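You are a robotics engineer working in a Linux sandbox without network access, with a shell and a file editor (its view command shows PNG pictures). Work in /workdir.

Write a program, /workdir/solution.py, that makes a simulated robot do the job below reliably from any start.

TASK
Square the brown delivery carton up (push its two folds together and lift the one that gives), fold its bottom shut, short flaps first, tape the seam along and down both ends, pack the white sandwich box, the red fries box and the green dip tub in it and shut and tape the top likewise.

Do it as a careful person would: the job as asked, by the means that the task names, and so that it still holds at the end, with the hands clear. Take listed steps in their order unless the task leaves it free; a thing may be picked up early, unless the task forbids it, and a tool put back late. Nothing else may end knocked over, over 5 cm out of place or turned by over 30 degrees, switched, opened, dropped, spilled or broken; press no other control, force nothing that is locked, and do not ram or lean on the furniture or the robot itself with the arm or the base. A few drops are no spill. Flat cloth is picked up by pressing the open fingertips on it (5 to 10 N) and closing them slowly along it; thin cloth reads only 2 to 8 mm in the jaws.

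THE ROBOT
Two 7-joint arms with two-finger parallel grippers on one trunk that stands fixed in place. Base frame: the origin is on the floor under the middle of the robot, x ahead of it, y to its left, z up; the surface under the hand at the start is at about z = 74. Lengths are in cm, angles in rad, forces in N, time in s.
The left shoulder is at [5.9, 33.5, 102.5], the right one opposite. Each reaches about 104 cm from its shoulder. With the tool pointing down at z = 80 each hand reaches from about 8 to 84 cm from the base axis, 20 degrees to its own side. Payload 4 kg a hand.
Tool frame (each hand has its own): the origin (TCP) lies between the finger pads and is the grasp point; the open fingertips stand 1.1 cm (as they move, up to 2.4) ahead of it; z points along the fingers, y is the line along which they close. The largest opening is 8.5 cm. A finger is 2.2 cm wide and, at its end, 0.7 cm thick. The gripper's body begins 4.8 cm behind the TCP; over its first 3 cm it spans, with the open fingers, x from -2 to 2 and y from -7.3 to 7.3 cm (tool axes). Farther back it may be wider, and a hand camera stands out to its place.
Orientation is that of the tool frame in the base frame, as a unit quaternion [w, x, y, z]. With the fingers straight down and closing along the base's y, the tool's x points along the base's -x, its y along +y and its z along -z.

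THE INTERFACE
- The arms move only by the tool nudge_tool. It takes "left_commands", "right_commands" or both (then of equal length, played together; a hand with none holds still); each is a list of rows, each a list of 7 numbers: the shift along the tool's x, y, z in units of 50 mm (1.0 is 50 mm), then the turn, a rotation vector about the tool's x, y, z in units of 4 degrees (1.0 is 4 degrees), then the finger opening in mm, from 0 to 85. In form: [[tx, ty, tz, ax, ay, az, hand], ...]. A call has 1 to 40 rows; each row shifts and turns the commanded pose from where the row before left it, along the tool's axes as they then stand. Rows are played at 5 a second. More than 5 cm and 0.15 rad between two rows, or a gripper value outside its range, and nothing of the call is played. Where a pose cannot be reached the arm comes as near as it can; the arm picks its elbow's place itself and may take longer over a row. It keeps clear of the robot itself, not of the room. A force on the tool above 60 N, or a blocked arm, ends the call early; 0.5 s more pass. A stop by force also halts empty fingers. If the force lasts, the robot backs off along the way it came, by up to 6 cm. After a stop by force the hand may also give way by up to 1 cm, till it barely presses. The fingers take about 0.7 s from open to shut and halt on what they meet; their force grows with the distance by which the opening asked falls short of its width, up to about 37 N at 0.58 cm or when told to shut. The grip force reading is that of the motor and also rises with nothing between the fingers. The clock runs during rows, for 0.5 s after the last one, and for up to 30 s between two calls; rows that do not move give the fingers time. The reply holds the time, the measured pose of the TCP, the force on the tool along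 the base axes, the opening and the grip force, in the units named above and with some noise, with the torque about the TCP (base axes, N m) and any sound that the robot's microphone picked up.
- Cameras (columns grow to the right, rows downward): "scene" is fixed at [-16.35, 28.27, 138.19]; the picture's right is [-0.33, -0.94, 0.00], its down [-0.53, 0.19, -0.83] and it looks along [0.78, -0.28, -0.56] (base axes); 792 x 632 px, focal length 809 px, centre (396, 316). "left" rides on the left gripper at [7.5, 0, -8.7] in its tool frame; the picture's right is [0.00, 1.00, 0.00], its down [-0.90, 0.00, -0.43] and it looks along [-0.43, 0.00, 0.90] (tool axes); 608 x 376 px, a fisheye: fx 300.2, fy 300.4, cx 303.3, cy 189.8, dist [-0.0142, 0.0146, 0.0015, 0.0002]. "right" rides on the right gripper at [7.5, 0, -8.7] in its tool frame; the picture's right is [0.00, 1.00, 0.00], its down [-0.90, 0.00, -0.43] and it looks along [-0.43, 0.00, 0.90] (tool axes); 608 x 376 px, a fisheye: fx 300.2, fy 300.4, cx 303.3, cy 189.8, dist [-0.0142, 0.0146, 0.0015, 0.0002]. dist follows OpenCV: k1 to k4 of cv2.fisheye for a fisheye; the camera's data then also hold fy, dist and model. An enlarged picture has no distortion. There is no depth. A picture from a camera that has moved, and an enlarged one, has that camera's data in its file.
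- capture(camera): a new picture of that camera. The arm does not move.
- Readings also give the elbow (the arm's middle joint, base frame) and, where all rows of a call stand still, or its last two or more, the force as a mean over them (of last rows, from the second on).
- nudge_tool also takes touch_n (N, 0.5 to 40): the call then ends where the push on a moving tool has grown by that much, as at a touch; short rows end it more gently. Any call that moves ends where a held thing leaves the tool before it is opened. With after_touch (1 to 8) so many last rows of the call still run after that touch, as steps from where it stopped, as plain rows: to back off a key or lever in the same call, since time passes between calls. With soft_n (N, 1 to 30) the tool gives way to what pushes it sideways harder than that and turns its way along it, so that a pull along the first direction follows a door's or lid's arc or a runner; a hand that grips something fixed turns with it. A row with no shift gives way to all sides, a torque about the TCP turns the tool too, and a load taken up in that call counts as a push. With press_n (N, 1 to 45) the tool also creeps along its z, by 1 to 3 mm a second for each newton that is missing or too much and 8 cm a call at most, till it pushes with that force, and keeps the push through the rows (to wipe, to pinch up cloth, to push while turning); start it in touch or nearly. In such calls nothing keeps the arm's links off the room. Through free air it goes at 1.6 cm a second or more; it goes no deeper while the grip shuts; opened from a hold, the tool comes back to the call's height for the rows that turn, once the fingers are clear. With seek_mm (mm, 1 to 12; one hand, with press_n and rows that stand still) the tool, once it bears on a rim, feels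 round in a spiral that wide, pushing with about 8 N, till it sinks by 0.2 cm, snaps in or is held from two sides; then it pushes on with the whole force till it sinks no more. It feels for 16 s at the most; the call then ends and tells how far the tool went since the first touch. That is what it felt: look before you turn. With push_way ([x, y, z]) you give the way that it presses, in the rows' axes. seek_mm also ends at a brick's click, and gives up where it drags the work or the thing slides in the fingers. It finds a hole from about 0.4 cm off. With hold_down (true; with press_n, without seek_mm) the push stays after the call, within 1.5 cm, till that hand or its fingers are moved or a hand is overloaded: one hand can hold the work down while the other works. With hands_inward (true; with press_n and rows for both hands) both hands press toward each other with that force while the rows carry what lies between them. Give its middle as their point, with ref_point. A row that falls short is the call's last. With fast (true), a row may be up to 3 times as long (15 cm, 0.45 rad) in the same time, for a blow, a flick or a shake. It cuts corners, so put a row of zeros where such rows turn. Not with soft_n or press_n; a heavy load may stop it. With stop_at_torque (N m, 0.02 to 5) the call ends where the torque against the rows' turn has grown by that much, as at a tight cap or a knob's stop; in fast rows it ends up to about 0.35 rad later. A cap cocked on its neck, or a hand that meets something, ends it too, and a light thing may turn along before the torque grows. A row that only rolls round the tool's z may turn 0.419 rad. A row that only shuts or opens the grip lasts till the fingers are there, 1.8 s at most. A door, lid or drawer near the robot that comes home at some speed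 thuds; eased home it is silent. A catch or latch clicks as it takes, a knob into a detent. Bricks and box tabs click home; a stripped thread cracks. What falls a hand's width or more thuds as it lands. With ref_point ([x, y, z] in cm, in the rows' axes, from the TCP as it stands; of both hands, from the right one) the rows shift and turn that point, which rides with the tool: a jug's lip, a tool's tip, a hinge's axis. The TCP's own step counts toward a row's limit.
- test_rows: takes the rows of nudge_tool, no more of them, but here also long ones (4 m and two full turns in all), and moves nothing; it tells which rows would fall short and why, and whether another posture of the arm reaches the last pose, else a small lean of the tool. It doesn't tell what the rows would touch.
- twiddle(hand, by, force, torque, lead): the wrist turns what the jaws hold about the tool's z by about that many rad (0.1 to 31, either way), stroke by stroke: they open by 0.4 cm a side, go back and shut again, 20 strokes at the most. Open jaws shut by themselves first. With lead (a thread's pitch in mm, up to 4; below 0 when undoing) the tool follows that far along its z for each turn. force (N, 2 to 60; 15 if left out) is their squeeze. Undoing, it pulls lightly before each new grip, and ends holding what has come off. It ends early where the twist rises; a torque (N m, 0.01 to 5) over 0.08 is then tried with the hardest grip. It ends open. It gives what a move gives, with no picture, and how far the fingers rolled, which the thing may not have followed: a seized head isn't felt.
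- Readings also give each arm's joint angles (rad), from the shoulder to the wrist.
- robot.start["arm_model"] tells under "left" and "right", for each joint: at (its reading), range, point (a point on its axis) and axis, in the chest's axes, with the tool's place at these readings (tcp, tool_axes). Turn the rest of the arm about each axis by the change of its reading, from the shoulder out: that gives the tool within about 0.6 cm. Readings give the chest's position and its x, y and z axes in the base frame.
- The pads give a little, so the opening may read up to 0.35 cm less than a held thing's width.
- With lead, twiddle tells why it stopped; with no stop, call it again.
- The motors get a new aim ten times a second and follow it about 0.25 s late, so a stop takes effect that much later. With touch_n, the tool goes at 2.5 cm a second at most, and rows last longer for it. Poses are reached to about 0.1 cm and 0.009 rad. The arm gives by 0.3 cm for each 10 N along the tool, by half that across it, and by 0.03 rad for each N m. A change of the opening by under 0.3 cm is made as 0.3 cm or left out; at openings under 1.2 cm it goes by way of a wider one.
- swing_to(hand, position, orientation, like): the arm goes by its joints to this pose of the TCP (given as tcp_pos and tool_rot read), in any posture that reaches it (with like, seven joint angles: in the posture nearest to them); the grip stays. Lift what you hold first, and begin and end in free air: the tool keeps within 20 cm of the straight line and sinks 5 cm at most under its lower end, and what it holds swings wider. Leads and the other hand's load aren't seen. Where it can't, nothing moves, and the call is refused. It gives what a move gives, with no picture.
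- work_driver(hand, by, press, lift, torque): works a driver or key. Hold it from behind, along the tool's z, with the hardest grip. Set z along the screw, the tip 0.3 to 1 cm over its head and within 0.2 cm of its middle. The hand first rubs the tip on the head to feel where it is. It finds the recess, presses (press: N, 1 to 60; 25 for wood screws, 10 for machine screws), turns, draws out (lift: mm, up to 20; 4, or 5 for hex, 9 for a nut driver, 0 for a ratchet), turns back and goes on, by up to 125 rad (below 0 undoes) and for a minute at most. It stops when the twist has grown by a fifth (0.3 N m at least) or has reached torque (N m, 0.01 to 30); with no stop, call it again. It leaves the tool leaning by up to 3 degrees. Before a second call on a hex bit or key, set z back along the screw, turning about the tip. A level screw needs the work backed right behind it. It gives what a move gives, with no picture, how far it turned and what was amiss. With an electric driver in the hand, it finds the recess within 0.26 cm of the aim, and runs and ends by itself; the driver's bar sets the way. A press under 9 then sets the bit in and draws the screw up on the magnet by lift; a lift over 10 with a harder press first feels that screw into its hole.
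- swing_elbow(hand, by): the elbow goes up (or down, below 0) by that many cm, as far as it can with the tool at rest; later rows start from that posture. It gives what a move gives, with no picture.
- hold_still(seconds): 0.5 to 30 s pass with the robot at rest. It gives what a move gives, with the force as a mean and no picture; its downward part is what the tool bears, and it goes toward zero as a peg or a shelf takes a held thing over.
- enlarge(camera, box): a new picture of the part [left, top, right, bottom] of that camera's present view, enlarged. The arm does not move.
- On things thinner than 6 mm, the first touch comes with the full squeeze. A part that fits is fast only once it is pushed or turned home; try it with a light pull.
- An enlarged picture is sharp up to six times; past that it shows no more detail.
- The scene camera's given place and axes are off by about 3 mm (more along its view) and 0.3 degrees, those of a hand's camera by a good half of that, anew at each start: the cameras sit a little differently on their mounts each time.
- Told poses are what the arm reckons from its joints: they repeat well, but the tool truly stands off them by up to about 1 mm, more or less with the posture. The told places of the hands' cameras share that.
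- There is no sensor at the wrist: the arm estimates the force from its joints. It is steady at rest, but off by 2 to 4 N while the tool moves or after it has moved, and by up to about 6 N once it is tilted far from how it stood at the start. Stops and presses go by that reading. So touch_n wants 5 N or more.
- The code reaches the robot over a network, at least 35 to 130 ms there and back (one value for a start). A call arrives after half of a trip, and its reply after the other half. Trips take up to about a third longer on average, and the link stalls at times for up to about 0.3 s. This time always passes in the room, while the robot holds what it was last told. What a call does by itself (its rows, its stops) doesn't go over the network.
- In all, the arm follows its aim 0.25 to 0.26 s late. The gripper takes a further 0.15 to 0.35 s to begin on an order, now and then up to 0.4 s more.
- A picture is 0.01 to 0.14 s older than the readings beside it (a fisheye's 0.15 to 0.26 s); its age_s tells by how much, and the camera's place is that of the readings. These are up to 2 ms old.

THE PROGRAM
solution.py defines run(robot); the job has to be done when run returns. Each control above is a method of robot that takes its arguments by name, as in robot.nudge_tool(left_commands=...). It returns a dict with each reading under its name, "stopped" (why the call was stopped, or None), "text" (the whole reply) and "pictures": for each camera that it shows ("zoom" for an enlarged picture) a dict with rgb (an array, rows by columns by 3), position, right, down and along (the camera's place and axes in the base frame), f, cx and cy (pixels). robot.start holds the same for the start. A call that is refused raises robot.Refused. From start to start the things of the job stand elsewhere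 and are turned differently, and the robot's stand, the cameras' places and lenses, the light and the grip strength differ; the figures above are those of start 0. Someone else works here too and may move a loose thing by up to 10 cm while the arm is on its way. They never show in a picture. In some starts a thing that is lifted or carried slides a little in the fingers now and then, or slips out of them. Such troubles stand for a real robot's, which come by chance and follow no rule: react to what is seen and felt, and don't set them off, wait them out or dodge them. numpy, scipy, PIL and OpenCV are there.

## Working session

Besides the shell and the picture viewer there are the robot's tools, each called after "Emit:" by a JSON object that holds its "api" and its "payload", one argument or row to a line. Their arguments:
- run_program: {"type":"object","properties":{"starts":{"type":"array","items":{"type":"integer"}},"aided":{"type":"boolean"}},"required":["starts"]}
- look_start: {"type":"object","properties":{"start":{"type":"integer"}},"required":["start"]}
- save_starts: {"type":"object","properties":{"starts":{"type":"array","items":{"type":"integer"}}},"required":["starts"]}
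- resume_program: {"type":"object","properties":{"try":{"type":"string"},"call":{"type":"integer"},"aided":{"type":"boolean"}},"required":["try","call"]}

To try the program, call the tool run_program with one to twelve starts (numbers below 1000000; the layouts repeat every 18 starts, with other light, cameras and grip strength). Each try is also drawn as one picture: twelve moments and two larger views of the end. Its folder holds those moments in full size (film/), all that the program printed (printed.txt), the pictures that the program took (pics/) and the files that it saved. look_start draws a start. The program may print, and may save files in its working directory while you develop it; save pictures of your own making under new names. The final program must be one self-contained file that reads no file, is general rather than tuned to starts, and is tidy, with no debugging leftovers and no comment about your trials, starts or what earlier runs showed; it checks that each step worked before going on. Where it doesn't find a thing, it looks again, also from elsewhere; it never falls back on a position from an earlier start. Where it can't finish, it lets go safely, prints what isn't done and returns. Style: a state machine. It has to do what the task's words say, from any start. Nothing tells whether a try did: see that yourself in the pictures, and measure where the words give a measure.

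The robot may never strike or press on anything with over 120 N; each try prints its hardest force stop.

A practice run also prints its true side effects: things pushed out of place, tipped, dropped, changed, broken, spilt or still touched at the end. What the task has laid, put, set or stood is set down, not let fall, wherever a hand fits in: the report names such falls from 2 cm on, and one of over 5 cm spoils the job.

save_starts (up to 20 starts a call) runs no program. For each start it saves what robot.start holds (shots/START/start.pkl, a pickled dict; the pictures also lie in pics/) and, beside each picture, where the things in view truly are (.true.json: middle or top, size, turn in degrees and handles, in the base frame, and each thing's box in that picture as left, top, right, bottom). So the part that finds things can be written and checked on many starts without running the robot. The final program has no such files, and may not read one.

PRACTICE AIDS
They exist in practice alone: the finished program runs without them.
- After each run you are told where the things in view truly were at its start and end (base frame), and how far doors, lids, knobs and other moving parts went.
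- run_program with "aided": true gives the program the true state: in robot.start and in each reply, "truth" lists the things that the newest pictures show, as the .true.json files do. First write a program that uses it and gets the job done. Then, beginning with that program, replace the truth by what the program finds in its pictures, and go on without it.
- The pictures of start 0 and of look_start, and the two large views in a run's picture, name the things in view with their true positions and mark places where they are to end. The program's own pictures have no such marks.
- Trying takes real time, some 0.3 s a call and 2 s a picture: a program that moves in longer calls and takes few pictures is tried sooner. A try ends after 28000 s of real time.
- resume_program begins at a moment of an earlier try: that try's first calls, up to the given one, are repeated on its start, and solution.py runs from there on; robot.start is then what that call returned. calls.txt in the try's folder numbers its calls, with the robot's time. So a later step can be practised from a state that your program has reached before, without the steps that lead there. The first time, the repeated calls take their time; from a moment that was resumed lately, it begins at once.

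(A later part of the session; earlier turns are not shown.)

Emit:
{"api": "run_program", "payload": {
  "starts": [1,2,4,5,7,10,12,15,17],
  "aided": true
}}

```text
start 1: the program ran to its end; ended at 904 s after 431 calls; force stops 0; side effects: none; picture: runs/024_start1/film.png
truly, at the start (base frame, cm): brown delivery carton middle [62.9, -20.1, 74.2], turned -99.0 degrees; white sandwich box middle [80.8, 1.9, 77.3], turned 180.0 degrees; brown delivery carton inside top [58.5, -19.4, 82.8], turned -99.0 degrees; red fries box middle [81.2, 11.3, 77.2], turned 175.0 degrees; green dip tub middle [81.6, 20.3, 77.1], turned 178.0 degrees; brown delivery carton back bottom flap middle [50.9, -35.4, 75.2], turned to 0.0 degrees (shut 90.0, open 0.0); brown delivery carton front bottom flap middle [53.6, -18.6, 74.2], turned to 0.0 degrees (shut 90.0, open 0.0); brown delivery carton left bottom flap middle [54.6, -15.2, 74.9], turned to 0.0 degrees (shut 90.0, open 0.0); brown delivery carton right bottom flap middle [50.8, -38.9, 74.5], turned to -0.0 degrees (shut 90.0, open 0.0); brown delivery carton back wall middle [60.2, -36.9, 75.2], turned to 178.0 degrees (shut 90.0, open 0.0); brown delivery carton left wall middle [63.4, -16.6, 74.9], turned to 2.0 degrees (shut 90.0, open 0.0); brown delivery carton right wall middle [59.7, -40.4, 74.5], turned to 2.0 degrees (shut 90.0, open 0.0); brown delivery carton back top flap middle [69.5, -38.4, 75.2], turned to 0.0 degrees (shut 90.0, open 0.0); brown delivery carton front top flap middle [72.2, -21.6, 74.2], turned to 0.0 degrees (shut 90.0, open 0.0); brown delivery carton left top flap middle [72.3, -18.1, 74.9], turned to 0.0 degrees (shut 90.0, open 0.0); brown delivery carton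 right top flap middle [68.5, -41.8, 74.5], turned to -0.0 degrees (shut 90.0, open 0.0)
truly, at the end (base frame, cm): brown delivery carton middle [69.6, -20.0, 79.2], turned -67.0 degrees; brown delivery carton back top flap middle [57.7, -25.2, 84.3], turned to 90.1 degrees (shut 90.0, open 0.0); brown delivery carton right top flap middle [64.8, -30.6, 83.9], turned to 90.0 degrees (shut 90.0, open 0.0); brown delivery carton back wall middle [53.7, -26.9, 79.2], turned to 90.2 degrees (shut 90.0, open 0.0); brown delivery carton right wall middle [66.5, -34.6, 79.2], turned to 89.8 degrees (shut 90.0, open 0.0); brown delivery carton front top flap middle [65.7, -21.7, 84.3], turned to 90.3 degrees (shut 90.0, open 0.0); brown delivery carton left top flap middle [58.6, -16.2, 83.9], turned to 90.0 degrees (shut 90.0, open 0.0)
truly, parts that move: brown delivery carton back bottom flap turns from 90 (shut) to 0 (open) degrees: 0 at the start, 0 to 90.3 on the way, 90 at the end; brown delivery carton front bottom flap turns from 90 (shut) to 0 (open) degrees: 0 at the start, 0 to 90.3 on the way, 90 at the end; brown delivery carton left bottom flap turns from 90 (shut) to 0 (open) degrees: 0 at the start, 0 to 130 on the way, 89.7 at the end; brown delivery carton right bottom flap turns from 90 (shut) to 0 (open) degrees: -0 at the start, -0 to 127.4 on the way, 89.7 at the end; brown delivery carton back wall turns from 90 (shut) to 0 (open) degrees: 178 at the start, 45 to 178 on the way, 90.2 at the end; brown delivery carton left wall turns from 90 (shut) to 0 (open) degrees: 2 at the start, 2 to 135 on the way, 89.8 at the end; brown delivery carton right wall turns from 90 (shut) to 0 (open) degrees: 2 at the start, 2 to 135 on the way, 89.8 at the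 end; brown delivery carton back top flap turns from 90 (shut) to 0 (open) degrees: 0 at the start, -0.5 to 90.3 on the way, 90.1 at the end
The carton is packed and taped.

start 2: the program ran to its end; ended at 320 s after 164 calls; force stops 0; side effects: order gun on the floor; picture: runs/024_start2/film.png
truly, at the start (base frame, cm): brown delivery carton middle [62.6, -1.9, 74.2], turned -48.0 degrees; white sandwich box middle [60.5, 31.4, 77.3], turned -74.0 degrees; brown delivery carton inside top [59.3, -4.9, 82.8], turned -48.0 degrees; red fries box middle [51.3, 29.0, 77.2], turned -79.0 degrees; green dip tub middle [42.6, 26.7, 77.1], turned -76.0 degrees; black order board middle [51.8, 29.1, 74.6], turned -76.0 degrees; brown delivery carton left bottom flap middle [53.5, -5.2, 74.9], turned to 0.0 degrees (shut 90.0, open 0.0); brown delivery carton front bottom flap middle [55.6, -8.1, 74.2], turned to 0.0 degrees (shut 90.0, open 0.0); brown delivery carton left wall middle [60.3, 0.7, 74.9], turned to 2.0 degrees (shut 90.0, open 0.0); brown delivery carton back bottom flap middle [66.8, -20.8, 75.2], turned to 0.0 degrees (shut 90.0, open 0.0); brown delivery carton back wall middle [73.9, -14.6, 75.2], turned to 178.0 degrees (shut 90.0, open 0.0); brown delivery carton left top flap middle [67.0, 6.7, 74.9], turned to 0.0 degrees (shut 90.0, open 0.0)
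truly, at the end (base frame, cm): brown delivery carton middle [53.8, -3.8, 87.6], turned -74.0 degrees; white sandwich box middle [60.5, 31.4, 77.3], turned -74.0 degrees; brown delivery carton inside top [62.2, -1.4, 92.1], turned -74.0 degrees; red fries box middle [51.3, 29.0, 77.2], turned -79.0 degrees; green dip tub middle [42.6, 26.7, 77.1], turned -76.0 degrees; brown delivery carton left bottom flap middle [60.0, 6.1, 92.6], turned to 86.4 degrees (shut 90.0, open 0.0); brown delivery carton left wall middle [58.8, 10.3, 87.6], turned to 89.8 degrees (shut 90.0, open 0.0); brown delivery carton back bottom flap middle [67.8, 0.1, 96.0], turned to 40.5 degrees (shut 90.0, open 0.0); brown delivery carton front bottom flap middle [56.4, -3.1, 96.1], turned to 37.8 degrees (shut 90.0, open 0.0); brown delivery carton back wall middle [70.5, 0.9, 87.6], turned to 90.2 degrees (shut 90.0, open 0.0); brown delivery carton left top flap middle [58.8, 10.3, 78.7], turned to -0.0 degrees (shut 90.0, open 0.0); brown delivery carton right bottom flap middle [64.4, -9.0, 92.6], turned to 86.7 degrees (shut 90.0, open 0.0); brown delivery carton right wall middle [65.5, -13.2, 87.6], turned to 89.8 degrees (shut 90.0, open 0.0); black order board middle [51.8, 29.1, 74.6], turned -76.0 degrees; brown delivery carton back top flap middle [70.5, 0.9, 78.3], turned to 0.3 degrees (shut 90.0, open 0.0); brown delivery carton front top flap middle [53.9, -3.8, 78.3], turned to 0.9 degrees (shut 90.0, open 0.0)
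truly, parts that move: brown delivery carton left bottom flap turns from 90 (shut) to 0 (open) degrees: 0 at the start, 0 to 128.6 on the way, 86.4 at the end; brown delivery carton front bottom flap turns from 90 (shut) to 0 (open) degrees: 0 at the start, 0 to 74.8 on the way, 37.8 at the end; brown delivery carton left wall turns from 90 (shut) to 0 (open) degrees: 2 at the start, 2 to 135 on the way, 89.8 at the end; brown delivery carton back bottom flap turns from 90 (shut) to 0 (open) degrees: 0 at the start, 0 to 74.9 on the way, 40.5 at the end; brown delivery carton back wall turns from 90 (shut) to 0 (open) degrees: 178 at the start, 45 to 178 on the way, 90.2 at the end; brown delivery carton left top flap turns from 90 (shut) to 0 (open) degrees: 0 at the start, 0 to 0 on the way, -0 at the end; brown delivery carton back top flap turns from 90 (shut) to 0 (open) degrees: 0 at the start, -0.1 to 0.8 on the way, 0.3 at the end; brown delivery carton front top flap turns from 90 (shut) to 0 (open) degrees: 0 at the start, 0 to 1.2 on the way, 0.9 at the end
fetch_gun: an arm was stopped: stopped in row 4 (right hand): the arm was blocked; the commanded pose is now the measured one
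fetch_gun: the tape gun slipped out of the fingers
fetch_gun: the fingers missed the handle
fetch_gun: the tape gun is not to be seen
Not done: taping its bottom, packing it, taping its top

start 4: the program ran to its end; ended at 522 s after 266 calls; force stops 0; side effects: order dip is still touched; picture: runs/024_start4/film.png
truly, at the start (base frame, cm): brown delivery carton middle [60.8, -13.4, 74.2], turned -45.0 degrees; white sandwich box middle [53.7, 12.1, 77.3], turned -58.0 degrees; brown delivery carton inside top [57.7, -16.6, 82.8], turned -45.0 degrees; red fries box middle [45.5, 7.3, 77.2], turned -63.0 degrees; green dip tub middle [37.7, 2.8, 77.1], turned -60.0 degrees; black order board middle [45.9, 7.6, 74.6], turned -60.0 degrees; brown delivery carton left top flap middle [64.7, -4.6, 74.9], turned to 0.0 degrees (shut 90.0, open 0.0); brown delivery carton left wall middle [58.3, -11.0, 74.9], turned to 2.0 degrees (shut 90.0, open 0.0); brown delivery carton left bottom flap middle [52.0, -17.3, 74.9], turned to 0.0 degrees (shut 90.0, open 0.0); brown delivery carton front bottom flap middle [54.2, -20.1, 74.2], turned to 0.0 degrees (shut 90.0, open 0.0); brown delivery carton front top flap middle [67.4, -6.8, 74.2], turned to 0.0 degrees (shut 90.0, open 0.0); brown delivery carton back bottom flap middle [66.2, -32.1, 75.2], turned to 0.0 degrees (shut 90.0, open 0.0); brown delivery carton right bottom flap middle [68.9, -34.3, 74.5], turned to -0.0 degrees (shut 90.0, open 0.0); brown delivery carton back wall middle [72.8, -25.5, 75.2], turned to 178.0 degrees (shut 90.0, open 0.0); brown delivery carton right wall middle [75.3, -28.0, 74.5], turned to 2.0 degrees (shut 90.0, open 0.0); carton leaflet middle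 [93.0, 6.7, 87.3], turned -45.0 degrees
truly, at the end (base frame, cm): brown delivery carton middle [70.8, -16.2, 79.2], turned -65.0 degrees; white sandwich box middle [61.0, -15.0, 76.9], turned -161.0 degrees; red fries box middle [63.6, -21.6, 76.6], turned -155.0 degrees; green dip tub middle [57.7, -4.8, 143.3], turned -99.0 degrees; tower sandwich leaflet middle [41.3, 78.0, 118.3], turned -45.0 degrees; frankfurter piece middle [80.9, 16.5, 147.0], turned -46.0 degrees; small toast square middle [74.2, 23.2, 146.8], turned -48.0 degrees; iced tea leaflet middle [41.3, 78.0, 149.3], turned -45.0 degrees; small toast square middle [67.8, 29.6, 146.8], turned -50.0 degrees; omelette square middle [87.3, 22.9, 146.7], turned -46.0 degrees; medium toast square middle [80.5, 29.6, 146.8], turned -44.0 degrees; wooden skewer stand middle [97.2, 10.9, 158.4], turned -45.0 degrees; medium toast square middle [74.2, 36.0, 146.8], turned -47.0 degrees; white prep board middle [97.9, 11.6, 145.6], turned -45.0 degrees
truly, parts that move: brown delivery carton left top flap turns from 90 (shut) to 0 (open) degrees: 0 at the start, 0 to 0 on the way, -0 at the end; brown delivery carton left wall turns from 90 (shut) to 0 (open) degrees: 2 at the start, 2 to 135 on the way, 89.8 at the end; brown delivery carton left bottom flap turns from 90 (shut) to 0 (open) degrees: 0 at the start, 0 to 129.6 on the way, 89.8 at the end; brown delivery carton front bottom flap turns from 90 (shut) to 0 (open) degrees: 0 at the start, -0.2 to 90.3 on the way, 90.1 at the end; brown delivery carton front top flap turns from 90 (shut) to 0 (open) degrees: 0 at the start, -0.2 to 1.5 on the way, 0.2 at the end; brown delivery carton back bottom flap turns from 90 (shut) to 0 (open) degrees: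 0 at the start, 0 to 90.3 on the way, 90.1 at the end; brown delivery carton right bottom flap turns from 90 (shut) to 0 (open) degrees: -0 at the start, -0 to 126.9 on the way, 89.9 at the end; brown delivery carton back wall turns from 90 (shut) to 0 (open) degrees: 178 at the start, 45 to 178 on the way, 90.2 at the end
pack: it found no way there; nothing moved
pack: it found no way there; nothing moved
pack: it found no way there; nothing moved
pack: it found no way there; nothing moved
Not done: packing it, taping its top

start 5: the program ran to its end; ended at 787 s after 388 calls; force stops 0; side effects: none; picture: runs/024_start5/film.png
truly, at the start (base frame, cm): brown delivery carton middle [60.3, -16.5, 74.2], turned -33.0 degrees; white sandwich box middle [47.6, 7.3, 77.3], turned -112.0 degrees; brown delivery carton inside top [57.9, -20.3, 82.8], turned -33.0 degrees; red fries box middle [38.9, 11.1, 77.2], turned -117.0 degrees; green dip tub middle [30.7, 14.7, 77.1], turned -114.0 degrees; brown delivery carton left bottom flap middle [52.5, -22.2, 74.9], turned to 0.0 degrees (shut 90.0, open 0.0); brown delivery carton front bottom flap middle [55.3, -24.4, 74.2], turned to 0.0 degrees (shut 90.0, open 0.0); brown delivery carton left wall middle [57.4, -14.6, 74.9], turned to 2.0 degrees (shut 90.0, open 0.0); black order board middle [39.4, 10.9, 74.6], turned -114.0 degrees; brown delivery carton back bottom flap middle [69.5, -33.6, 75.2], turned to 0.0 degrees (shut 90.0, open 0.0); brown delivery carton right bottom flap middle [72.7, -35.2, 74.5], turned to -0.0 degrees (shut 90.0, open 0.0); brown delivery carton back wall middle [74.6, -25.7, 75.2], turned to 178.0 degrees (shut 90.0, open 0.0); brown delivery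 carton left top flap middle [62.3, -7.1, 74.9], turned to 0.0 degrees (shut 90.0, open 0.0); brown delivery carton front top flap middle [65.4, -8.6, 74.2], turned to 0.0 degrees (shut 90.0, open 0.0); brown delivery carton right wall middle [77.6, -27.6, 74.5], turned to 2.0 degrees (shut 90.0, open 0.0); brown delivery carton back top flap middle [79.7, -17.8, 75.2], turned to 0.0 degrees (shut 90.0, open 0.0)
truly, at the end (base frame, cm): brown delivery carton middle [72.9, -16.6, 79.2], turned -61.0 degrees; tower sandwich leaflet middle [41.3, 78.0, 118.3], turned -45.0 degrees; roller grill leaflet middle [41.3, 78.0, 87.3], turned -45.0 degrees; brown delivery carton back top flap middle [61.5, -22.9, 84.3], turned to 90.1 degrees (shut 90.0, open 0.0); brown delivery carton back wall middle [57.7, -24.9, 79.2], turned to 90.2 degrees (shut 90.0, open 0.0); brown delivery carton right top flap middle [69.0, -27.7, 83.9], turned to 90.0 degrees (shut 90.0, open 0.0)
truly, parts that move: brown delivery carton left bottom flap turns from 90 (shut) to 0 (open) degrees: 0 at the start, 0 to 129.2 on the way, 89.7 at the end; brown delivery carton front bottom flap turns from 90 (shut) to 0 (open) degrees: 0 at the start, -0.1 to 90.3 on the way, 90 at the end; brown delivery carton left wall turns from 90 (shut) to 0 (open) degrees: 2 at the start, 2 to 135 on the way, 89.8 at the end; brown delivery carton back bottom flap turns from 90 (shut) to 0 (open) degrees: 0 at the start, -0.2 to 90.3 on the way, 90 at the end; brown delivery carton right bottom flap turns from 90 (shut) to 0 (open) degrees: -0 at the start, -0 to 127.8 on the way, 89.7 at the end; brown delivery carton back wall turns from 90 (shut) to 0 (open) degrees: 178 at the start, 45 to 178 on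 the way, 90.2 at the end; brown delivery carton left top flap turns from 90 (shut) to 0 (open) degrees: 0 at the start, 0 to 118.3 on the way, 90 at the end; brown delivery carton front top flap turns from 90 (shut) to 0 (open) degrees: 0 at the start, -0.6 to 90.3 on the way, 90.3 at the end
tape: it found no way there; nothing moved
The carton is packed and taped.

start 7: the program ran to its end; ended at 363 s after 175 calls; force stops 0; side effects: order gun is still touched; picture: runs/024_start7/film.png
truly, at the start (base frame, cm): brown delivery carton middle [60.8, -15.5, 74.2], turned -100.0 degrees; white sandwich box middle [87.9, 13.3, 77.3], turned -89.0 degrees; brown delivery carton inside top [56.4, -14.8, 82.8], turned -100.0 degrees; red fries box middle [78.4, 13.5, 77.2], turned -94.0 degrees; green dip tub middle [69.4, 13.7, 77.1], turned -91.0 degrees; brown delivery carton back bottom flap middle [48.6, -30.6, 75.2], turned to 0.0 degrees (shut 90.0, open 0.0); brown delivery carton right bottom flap middle [48.4, -34.2, 74.5], turned to -0.0 degrees (shut 90.0, open 0.0); brown delivery carton back wall middle [57.8, -32.3, 75.2], turned to 178.0 degrees (shut 90.0, open 0.0); brown delivery carton front bottom flap middle [51.5, -13.9, 74.2], turned to 0.0 degrees (shut 90.0, open 0.0); brown delivery carton left bottom flap middle [52.5, -10.5, 74.9], turned to 0.0 degrees (shut 90.0, open 0.0); brown delivery carton right wall middle [57.2, -35.8, 74.5], turned to 2.0 degrees (shut 90.0, open 0.0); brown delivery carton left wall middle [61.4, -12.1, 74.9], turned to 2.0 degrees (shut 90.0, open 0.0); brown delivery carton back top flap middle [67.1, -33.9, 75.2], turned to 0.0 degrees (shut 90.0, open 0.0); brown delivery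 carton right top flap middle [66.1, -37.3, 74.5], turned to -0.0 degrees (shut 90.0, open 0.0); brown delivery carton front top flap middle [70.0, -17.2, 74.2], turned to 0.0 degrees (shut 90.0, open 0.0); brown delivery carton left top flap middle [70.3, -13.6, 74.9], turned to 0.0 degrees (shut 90.0, open 0.0)
truly, at the end (base frame, cm): brown delivery carton middle [55.3, -24.8, 87.6], turned -63.0 degrees; white sandwich box middle [87.9, 13.3, 77.3], turned -89.0 degrees; brown delivery carton inside top [63.1, -20.9, 92.1], turned -63.0 degrees; red fries box middle [78.4, 13.5, 77.2], turned -94.0 degrees; green dip tub middle [69.4, 13.7, 77.1], turned -91.0 degrees; red tape gun middle [67.6, -37.0, 135.8], turned 41.0 degrees; brown delivery carton left bottom flap middle [59.5, -13.9, 92.3], turned to 90.0 degrees (shut 90.0, open 0.0); brown delivery carton left wall middle [57.6, -10.1, 87.6], turned to 89.8 degrees (shut 90.0, open 0.0); brown delivery carton back bottom flap middle [67.0, -18.9, 92.7], turned to 90.3 degrees (shut 90.0, open 0.0); cherry tomato middle [98.9, -46.5, 147.3], turned -90.0 degrees; brown delivery carton back wall middle [70.8, -17.0, 87.6], turned to 90.2 degrees (shut 90.0, open 0.0); brown delivery carton front bottom flap middle [59.2, -22.9, 92.7], turned to 90.2 degrees (shut 90.0, open 0.0); cucumber round middle [98.9, -56.0, 146.6], turned -86.0 degrees; brown delivery carton right bottom flap middle [66.6, -27.9, 92.3], turned to 90.0 degrees (shut 90.0, open 0.0); frankfurter piece middle [98.9, -15.5, 147.0], turned -91.0 degrees; wooden skewer stand middle [106.4, -31.0, 158.4], turned -90.0 degrees
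truly, parts that move: brown delivery carton back bottom flap turns from 90 (shut) to 0 (open) degrees: 0 at the start, 0 to 90.3 on the way, 90.3 at the end; brown delivery carton right bottom flap turns from 90 (shut) to 0 (open) degrees: -0 at the start, -0 to 127 on the way, 90 at the end; brown delivery carton back wall turns from 90 (shut) to 0 (open) degrees: 178 at the start, 45 to 178 on the way, 90.2 at the end; brown delivery carton front bottom flap turns from 90 (shut) to 0 (open) degrees: 0 at the start, 0 to 90.3 on the way, 90.2 at the end; brown delivery carton left bottom flap turns from 90 (shut) to 0 (open) degrees: 0 at the start, 0 to 129.9 on the way, 90 at the end; brown delivery carton right wall turns from 90 (shut) to 0 (open) degrees: 2 at the start, 2 to 135 on the way, 89.8 at the end; brown delivery carton left wall turns from 90 (shut) to 0 (open) degrees: 2 at the start, 2 to 135 on the way, 89.8 at the end; brown delivery carton back top flap turns from 90 (shut) to 0 (open) degrees: 0 at the start, -0.4 to 0.5 on the way, 0.2 at the end
fold_short: it found no way there; nothing moved
return_gun: it found no way there; nothing moved
return_gun: it found no way there; nothing moved
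return_gun: it found no way there; nothing moved
return_gun: it found no way there; nothing moved
Not done: packing it, taping its top

start 10: the program ran to its end; ended at 826 s after 414 calls; force stops 0; side effects: none; picture: runs/024_start10/film.png
truly, at the start (base frame, cm): brown delivery carton middle [61.5, -12.9, 74.2], turned -55.0 degrees; white sandwich box middle [58.1, 19.7, 77.3], turned -103.0 degrees; brown delivery carton inside top [57.8, -15.5, 82.8], turned -55.0 degrees; red fries box middle [48.9, 22.1, 77.2], turned -108.0 degrees; green dip tub middle [40.2, 24.4, 77.1], turned -105.0 degrees; black order board middle [49.4, 22.0, 74.6], turned -105.0 degrees; brown delivery carton left bottom flap middle [52.1, -15.2, 74.9], turned to 0.0 degrees (shut 90.0, open 0.0); brown delivery carton front bottom flap middle [53.8, -18.3, 74.2], turned to 0.0 degrees (shut 90.0, open 0.0); brown delivery carton left wall middle [59.5, -10.0, 74.9], turned to 2.0 degrees (shut 90.0, open 0.0); brown delivery carton back bottom flap middle [63.5, -32.2, 75.2], turned to 0.0 degrees (shut 90.0, open 0.0); brown delivery carton right bottom flap middle [65.8, -34.9, 74.5], turned to -0.0 degrees (shut 90.0, open 0.0); brown delivery carton left top flap middle [66.8, -4.9, 74.9], turned to 0.0 degrees (shut 90.0, open 0.0)
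truly, at the end (base frame, cm): brown delivery carton middle [70.9, -14.5, 79.2], turned -63.0 degrees; roller grill leaflet middle [41.3, 78.0, 87.3], turned -45.0 degrees; brown delivery carton back top flap middle [59.3, -20.4, 84.3], turned to 89.8 degrees (shut 90.0, open 0.0); brown delivery carton back wall middle [55.4, -22.4, 79.2], turned to 90.2 degrees (shut 90.0, open 0.0); brown delivery carton right top flap middle [66.7, -25.5, 83.9], turned to 89.8 degrees (shut 90.0, open 0.0); black order board middle [49.4, 22.0, 74.6], turned -105.0 degrees; brown delivery carton right wall middle [68.7, -29.3, 79.2], turned to 89.8 degrees (shut 90.0, open 0.0)
truly, parts that move: brown delivery carton left bottom flap turns from 90 (shut) to 0 (open) degrees: 0 at the start, 0 to 130 on the way, 89.7 at the end; brown delivery carton front bottom flap turns from 90 (shut) to 0 (open) degrees: 0 at the start, 0 to 90.3 on the way, 90 at the end; brown delivery carton left wall turns from 90 (shut) to 0 (open) degrees: 2 at the start, 2 to 135 on the way, 89.8 at the end; brown delivery carton back bottom flap turns from 90 (shut) to 0 (open) degrees: 0 at the start, 0 to 90.3 on the way, 90 at the end; brown delivery carton right bottom flap turns from 90 (shut) to 0 (open) degrees: -0 at the start, -0 to 127.1 on the way, 89.7 at the end; brown delivery carton left top flap turns from 90 (shut) to 0 (open) degrees: 0 at the start, 0 to 117.1 on the way, 89.7 at the end; brown delivery carton right wall turns from 90 (shut) to 0 (open) degrees: 2 at the start, 2 to 93 on the way, 89.8 at the end; brown delivery carton back wall turns from 90 (shut) to 0 (open) degrees: 178 at the start, 45 to 178 on the way, 90.2 at the end
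tape: the tape gun slipped out of the fingers
fetch_gun: the tape gun slipped out of the fingers
The carton is packed and taped.

start 12: the program ran to its end; ended at 864 s after 420 calls; force stops 0; side effects: none; picture: runs/024_start12/film.png
truly, at the start (base frame, cm): brown delivery carton middle [58.5, -17.5, 74.2], turned -90.0 degrees; white sandwich box middle [61.9, 16.9, 77.3], turned 70.0 degrees; brown delivery carton inside top [54.0, -17.5, 82.8], turned -90.0 degrees; red fries box middle [70.8, 13.4, 77.2], turned 65.0 degrees; green dip tub middle [79.1, 10.1, 77.1], turned 68.0 degrees; brown delivery carton back bottom flap middle [49.1, -34.5, 75.2], turned to 0.0 degrees (shut 90.0, open 0.0); brown delivery carton right bottom flap middle [49.5, -38.0, 74.5], turned to -0.0 degrees (shut 90.0, open 0.0); brown delivery carton back wall middle [58.5, -34.5, 75.2], turned to 178.0 degrees (shut 90.0, open 0.0); brown delivery carton front bottom flap middle [49.1, -17.5, 74.2], turned to 0.0 degrees (shut 90.0, open 0.0); brown delivery carton right wall middle [58.5, -38.0, 74.5], turned to 2.0 degrees (shut 90.0, open 0.0); brown delivery carton left bottom flap middle [49.5, -14.0, 74.9], turned to 0.0 degrees (shut 90.0, open 0.0); black order board middle [70.3, 13.6, 74.6], turned 68.0 degrees; brown delivery carton left wall middle [58.5, -14.0, 74.9], turned to 2.0 degrees (shut 90.0, open 0.0); brown delivery carton back top flap middle [67.9, -34.5, 75.2], turned to 0.0 degrees (shut 90.0, open 0.0); brown delivery carton right top flap middle [67.5, -38.0, 74.5], turned to -0.0 degrees (shut 90.0, open 0.0); brown delivery carton front top flap middle [67.9, -17.5, 74.2], turned to 0.0 degrees (shut 90.0,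 open 0.0)
truly, at the end (base frame, cm): brown delivery carton middle [67.0, -22.3, 79.2], turned -55.0 degrees; brown delivery carton back top flap middle [56.3, -29.7, 84.3], turned to 90.1 degrees (shut 90.0, open 0.0); brown delivery carton back wall middle [52.7, -32.2, 79.2], turned to 90.2 degrees (shut 90.0, open 0.0); brown delivery carton right top flap middle [64.4, -33.7, 83.9], turned to 90.0 degrees (shut 90.0, open 0.0); brown delivery carton left top flap middle [55.4, -20.8, 83.9], turned to 90.0 degrees (shut 90.0, open 0.0); brown delivery carton front top flap middle [63.5, -24.7, 84.3], turned to 90.3 degrees (shut 90.0, open 0.0); brown delivery carton right wall middle [66.8, -37.3, 79.2], turned to 89.8 degrees (shut 90.0, open 0.0); red tape gun middle [62.8, -59.1, 76.9], turned 1.0 degrees; brown delivery carton left wall middle [52.9, -17.2, 79.2], turned to 89.8 degrees (shut 90.0, open 0.0)
truly, parts that move: brown delivery carton back bottom flap turns from 90 (shut) to 0 (open) degrees: 0 at the start, 0 to 90.3 on the way, 90 at the end; brown delivery carton right bottom flap turns from 90 (shut) to 0 (open) degrees: -0 at the start, -0 to 128.8 on the way, 89.7 at the end; brown delivery carton back wall turns from 90 (shut) to 0 (open) degrees: 178 at the start, 45 to 178 on the way, 90.2 at the end; brown delivery carton front bottom flap turns from 90 (shut) to 0 (open) degrees: 0 at the start, -0.1 to 90.3 on the way, 90 at the end; brown delivery carton right wall turns from 90 (shut) to 0 (open) degrees: 2 at the start, 2 to 135 on the way, 89.8 at the end; brown delivery carton left bottom flap turns from 90 (shut) to 0 (open) degrees: 0 at the start, 0 to 128.4 on the way, 89.7 at the end; brown delivery carton left wall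 turns from 90 (shut) to 0 (open) degrees: 2 at the start, 2 to 135 on the way, 89.8 at the end; brown delivery carton back top flap turns from 90 (shut) to 0 (open) degrees: 0 at the start, -5.2 to 90.3 on the way, 90.1 at the end
tape: it found no way there; nothing moved
return_gun: it found no way there; nothing moved
return_gun: it found no way there; nothing moved
The carton is packed and taped.

start 15: the program ran to its end; ended at 338 s after 158 calls; force stops 0; side effects: order gun is still touched; picture: runs/024_start15/film.png
truly, at the start (base frame, cm): brown delivery carton middle [68.5, -17.5, 74.2], turned -90.0 degrees; white sandwich box middle [83.1, 7.1, 77.3], turned -122.0 degrees; brown delivery carton inside top [64.0, -17.5, 82.8], turned -90.0 degrees; red fries box middle [75.3, 12.5, 77.2], turned -127.0 degrees; green dip tub middle [67.9, 17.6, 77.1], turned -124.0 degrees; black order board middle [75.7, 12.2, 74.6], turned -124.0 degrees; brown delivery carton back bottom flap middle [59.1, -34.5, 75.2], turned to 0.0 degrees (shut 90.0, open 0.0); brown delivery carton front bottom flap middle [59.1, -17.5, 74.2], turned to 0.0 degrees (shut 90.0, open 0.0); brown delivery carton left bottom flap middle [59.5, -14.0, 74.9], turned to 0.0 degrees (shut 90.0, open 0.0); brown delivery carton right bottom flap middle [59.5, -38.0, 74.5], turned to -0.0 degrees (shut 90.0, open 0.0); brown delivery carton back wall middle [68.5, -34.5, 75.2], turned to 178.0 degrees (shut 90.0, open 0.0); brown delivery carton left wall middle [68.5, -14.0, 74.9], turned to 2.0 degrees (shut 90.0, open 0.0); brown delivery carton right wall middle [68.5, -38.0, 74.5], turned to 2.0 degrees (shut 90.0, open 0.0)
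truly, at the end (base frame, cm): brown delivery carton middle [61.8, -20.1, 87.6], turned -51.0 degrees; white sandwich box middle [83.2, 7.1, 77.3], turned -122.0 degrees; brown delivery carton inside top [68.5, -14.6, 92.1], turned -51.0 degrees; red fries box middle [75.3, 12.5, 77.2], turned -127.0 degrees; green dip tub middle [67.9, 17.6, 77.1], turned -124.0 degrees; red tape gun middle [70.6, -34.9, 125.3], turned 125.0 degrees; brown delivery carton left bottom flap middle [63.5, -8.6, 92.3], turned to 90.0 degrees (shut 90.0, open 0.0); brown delivery carton left wall middle [60.8, -5.2, 87.6], turned to 89.8 degrees (shut 90.0, open 0.0); brown delivery carton back bottom flap middle [71.9, -11.9, 92.7], turned to 90.3 degrees (shut 90.0, open 0.0); brown delivery carton back wall middle [75.3, -9.1, 87.6], turned to 90.2 degrees (shut 90.0, open 0.0); brown delivery carton front bottom flap middle [65.2, -17.4, 92.7], turned to 90.2 degrees (shut 90.0, open 0.0); brown delivery carton left top flap middle [60.8, -5.2, 78.7], turned to -0.0 degrees (shut 90.0, open 0.0); brown delivery carton right bottom flap middle [73.5, -20.7, 92.3], turned to 90.0 degrees (shut 90.0, open 0.0); black order board middle [75.7, 12.2, 74.6], turned -124.0 degrees; frankfurter piece middle [103.9, -10.5, 147.0], turned -91.0 degrees; wooden skewer stand middle [111.4, -26.0, 158.4], turned -90.0 degrees
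truly, parts that move: brown delivery carton back bottom flap turns from 90 (shut) to 0 (open) degrees: 0 at the start, 0 to 90.3 on the way, 90.3 at the end; brown delivery carton front bottom flap turns from 90 (shut) to 0 (open) degrees: 0 at the start, -0.1 to 90.3 on the way, 90.2 at the end; brown delivery carton left bottom flap turns from 90 (shut) to 0 (open) degrees: 0 at the start, 0 to 128.3 on the way, 90 at the end; brown delivery carton right bottom flap turns from 90 (shut) to 0 (open) degrees: -0 at the start, -0 to 128 on the way, 90 at the end; brown delivery carton back wall turns from 90 (shut) to 0 (open) degrees: 178 at the start, 45 to 178 on the way, 90.2 at the end; brown delivery carton left wall turns from 90 (shut) to 0 (open) degrees: 2 at the start, 2 to 135 on the way, 89.8 at the end; brown delivery carton right wall turns from 90 (shut) to 0 (open) degrees: 2 at the start, 2 to 135 on the way, 89.8 at the end; brown delivery carton left top flap turns from 90 (shut) to 0 (open) degrees: 0 at the start, 0 to 0 on the way, -0 at the end
tape: it found no way there; nothing moved
return_gun: it found no way there; nothing moved
return_gun: it found no way there; nothing moved
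return_gun: it found no way there; nothing moved
return_gun: it found no way there; nothing moved
Not done: packing it, taping its top

start 17: the program ran to its end; ended at 791 s after 394 calls; force stops 0; side effects: none; picture: runs/024_start17/film.png
truly, at the start (base frame, cm): brown delivery carton middle [61.0, -14.7, 74.2], turned -46.0 degrees; white sandwich box middle [38.7, 21.7, 77.3], turned 42.0 degrees; brown delivery carton inside top [57.8, -17.7, 82.8], turned -46.0 degrees; red fries box middle [44.8, 14.4, 77.2], turned 37.0 degrees; green dip tub middle [50.5, 7.5, 77.1], turned 40.0 degrees; brown delivery carton left bottom flap middle [52.1, -18.3, 74.9], turned to 0.0 degrees (shut 90.0, open 0.0); black order board middle [44.4, 14.8, 74.6], turned 40.0 degrees; brown delivery carton front bottom flap middle [54.2, -21.1, 74.2], turned to 0.0 degrees (shut 90.0, open 0.0); brown delivery carton left wall middle [58.6, -12.1, 74.9], turned to 2.0 degrees (shut 90.0, open 0.0); brown delivery carton back bottom flap middle [65.9, -33.4, 75.2], turned to 0.0 degrees (shut 90.0, open 0.0); brown delivery carton left top flap middle [65.1, -5.9, 74.9], turned to 0.0 degrees (shut 90.0, open 0.0); brown delivery carton right bottom flap middle [68.6, -35.7, 74.5], turned to -0.0 degrees (shut 90.0, open 0.0); brown delivery carton back wall middle [72.7, -27.0, 75.2], turned to 178.0 degrees (shut 90.0, open 0.0); brown delivery carton front top flap middle [67.8, -8.2, 74.2], turned to 0.0 degrees (shut 90.0, open 0.0); brown delivery carton right wall middle [75.2, -29.5, 74.5], turned to 2.0 degrees (shut 90.0, open 0.0); brown delivery carton back top flap middle [79.5, -20.5, 75.2], turned to 0.0 degrees (shut 90.0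, open 0.0)
truly, at the end (base frame, cm): brown delivery carton middle [73.5, -12.3, 79.2], turned -64.0 degrees; roller grill leaflet middle [44.8, 81.6, 87.3], turned -45.0 degrees; brown delivery carton back top flap middle [61.8, -18.1, 84.3], turned to 90.1 degrees (shut 90.0, open 0.0); brown delivery carton back wall middle [57.9, -20.0, 79.2], turned to 90.1 degrees (shut 90.0, open 0.0)
truly, parts that move: brown delivery carton left bottom flap turns from 90 (shut) to 0 (open) degrees: 0 at the start, 0 to 128.6 on the way, 89.7 at the end; brown delivery carton front bottom flap turns from 90 (shut) to 0 (open) degrees: 0 at the start, 0 to 90.3 on the way, 90 at the end; brown delivery carton left wall turns from 90 (shut) to 0 (open) degrees: 2 at the start, 2 to 135 on the way, 89.9 at the end; brown delivery carton back bottom flap turns from 90 (shut) to 0 (open) degrees: 0 at the start, 0 to 90.3 on the way, 90 at the end; brown delivery carton left top flap turns from 90 (shut) to 0 (open) degrees: 0 at the start, 0 to 118.5 on the way, 90 at the end; brown delivery carton right bottom flap turns from 90 (shut) to 0 (open) degrees: -0 at the start, -0 to 129.5 on the way, 89.7 at the end; brown delivery carton back wall turns from 90 (shut) to 0 (open) degrees: 178 at the start, 45 to 178 on the way, 90.1 at the end; brown delivery carton front top flap turns from 90 (shut) to 0 (open) degrees: 0 at the start, -1 to 90.3 on the way, 90.3 at the end
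fetch_gun: an arm was stopped: stopped in row 4 (right hand): the arm was blocked; the commanded pose is now the measured one
The carton is packed and taped.
```

```bash
cd /workdir && wc -l src/* && cat build.sh lg.sh
```

```text
  152 src/10_geometry.py
  284 src/20_arms.py
  280 src/30_eyes.py
  243 src/40_poses.py
  489 src/50_job.py
 1448 total
#!/bin/bash
# build.sh            -> final solution.py
# build.sh stub|log [extra.py] -> with dev hook
cd /workdir
python3 - "$@" <<'P'
import sys,glob,json
a=sys.argv[1:]
parts=[open(f).read().rstrip('\n') for f in sorted(glob.glob('src/*.py'))]
s='\n\n\n'.join(parts)+'\n'
if a:
    L=json.load(open('dev/layouts.json')); E=json.load(open('dev/edges.json'))
    edges=[[*L[k]['brown delivery carton']['centre'][:2],*E[k]] for k in E]
    import pickle; am=pickle.load(open('shots/0/start.pkl','rb'))['arm_model']
    s+=f"STUB={a[0]=='stub'}\nRESUME=False\nARM_MODEL={am}\n"+open('dev/hook.py').read()
    for f in a[1:]: s+=open(f).read()
open('solution.py','w').write(s); compile(s,'solution.py','exec'); print(len(s.splitlines()),'lines')
P
#!/bin/bash
# lg.sh run_startN [from to] : compact log
sed -e "${Q:+s/XXXX//;#}s/ q([^)]*)//g" -e 's/ e([-]*0\.[01] [-]*0\.[01] [-]*0\.[01])//g' -e 's/ w8.5[0-9]\/0//g' -e 's/close_in:[0-9]*<//' -e "s/hand out of reach, approached as far as the arm can/OOR/" -e 's/(1 is at the shoulder)//' runs/$1/log.txt | sed -n "${2:-1},${3:-\$}p" | cut -c1-${W:-250}
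```

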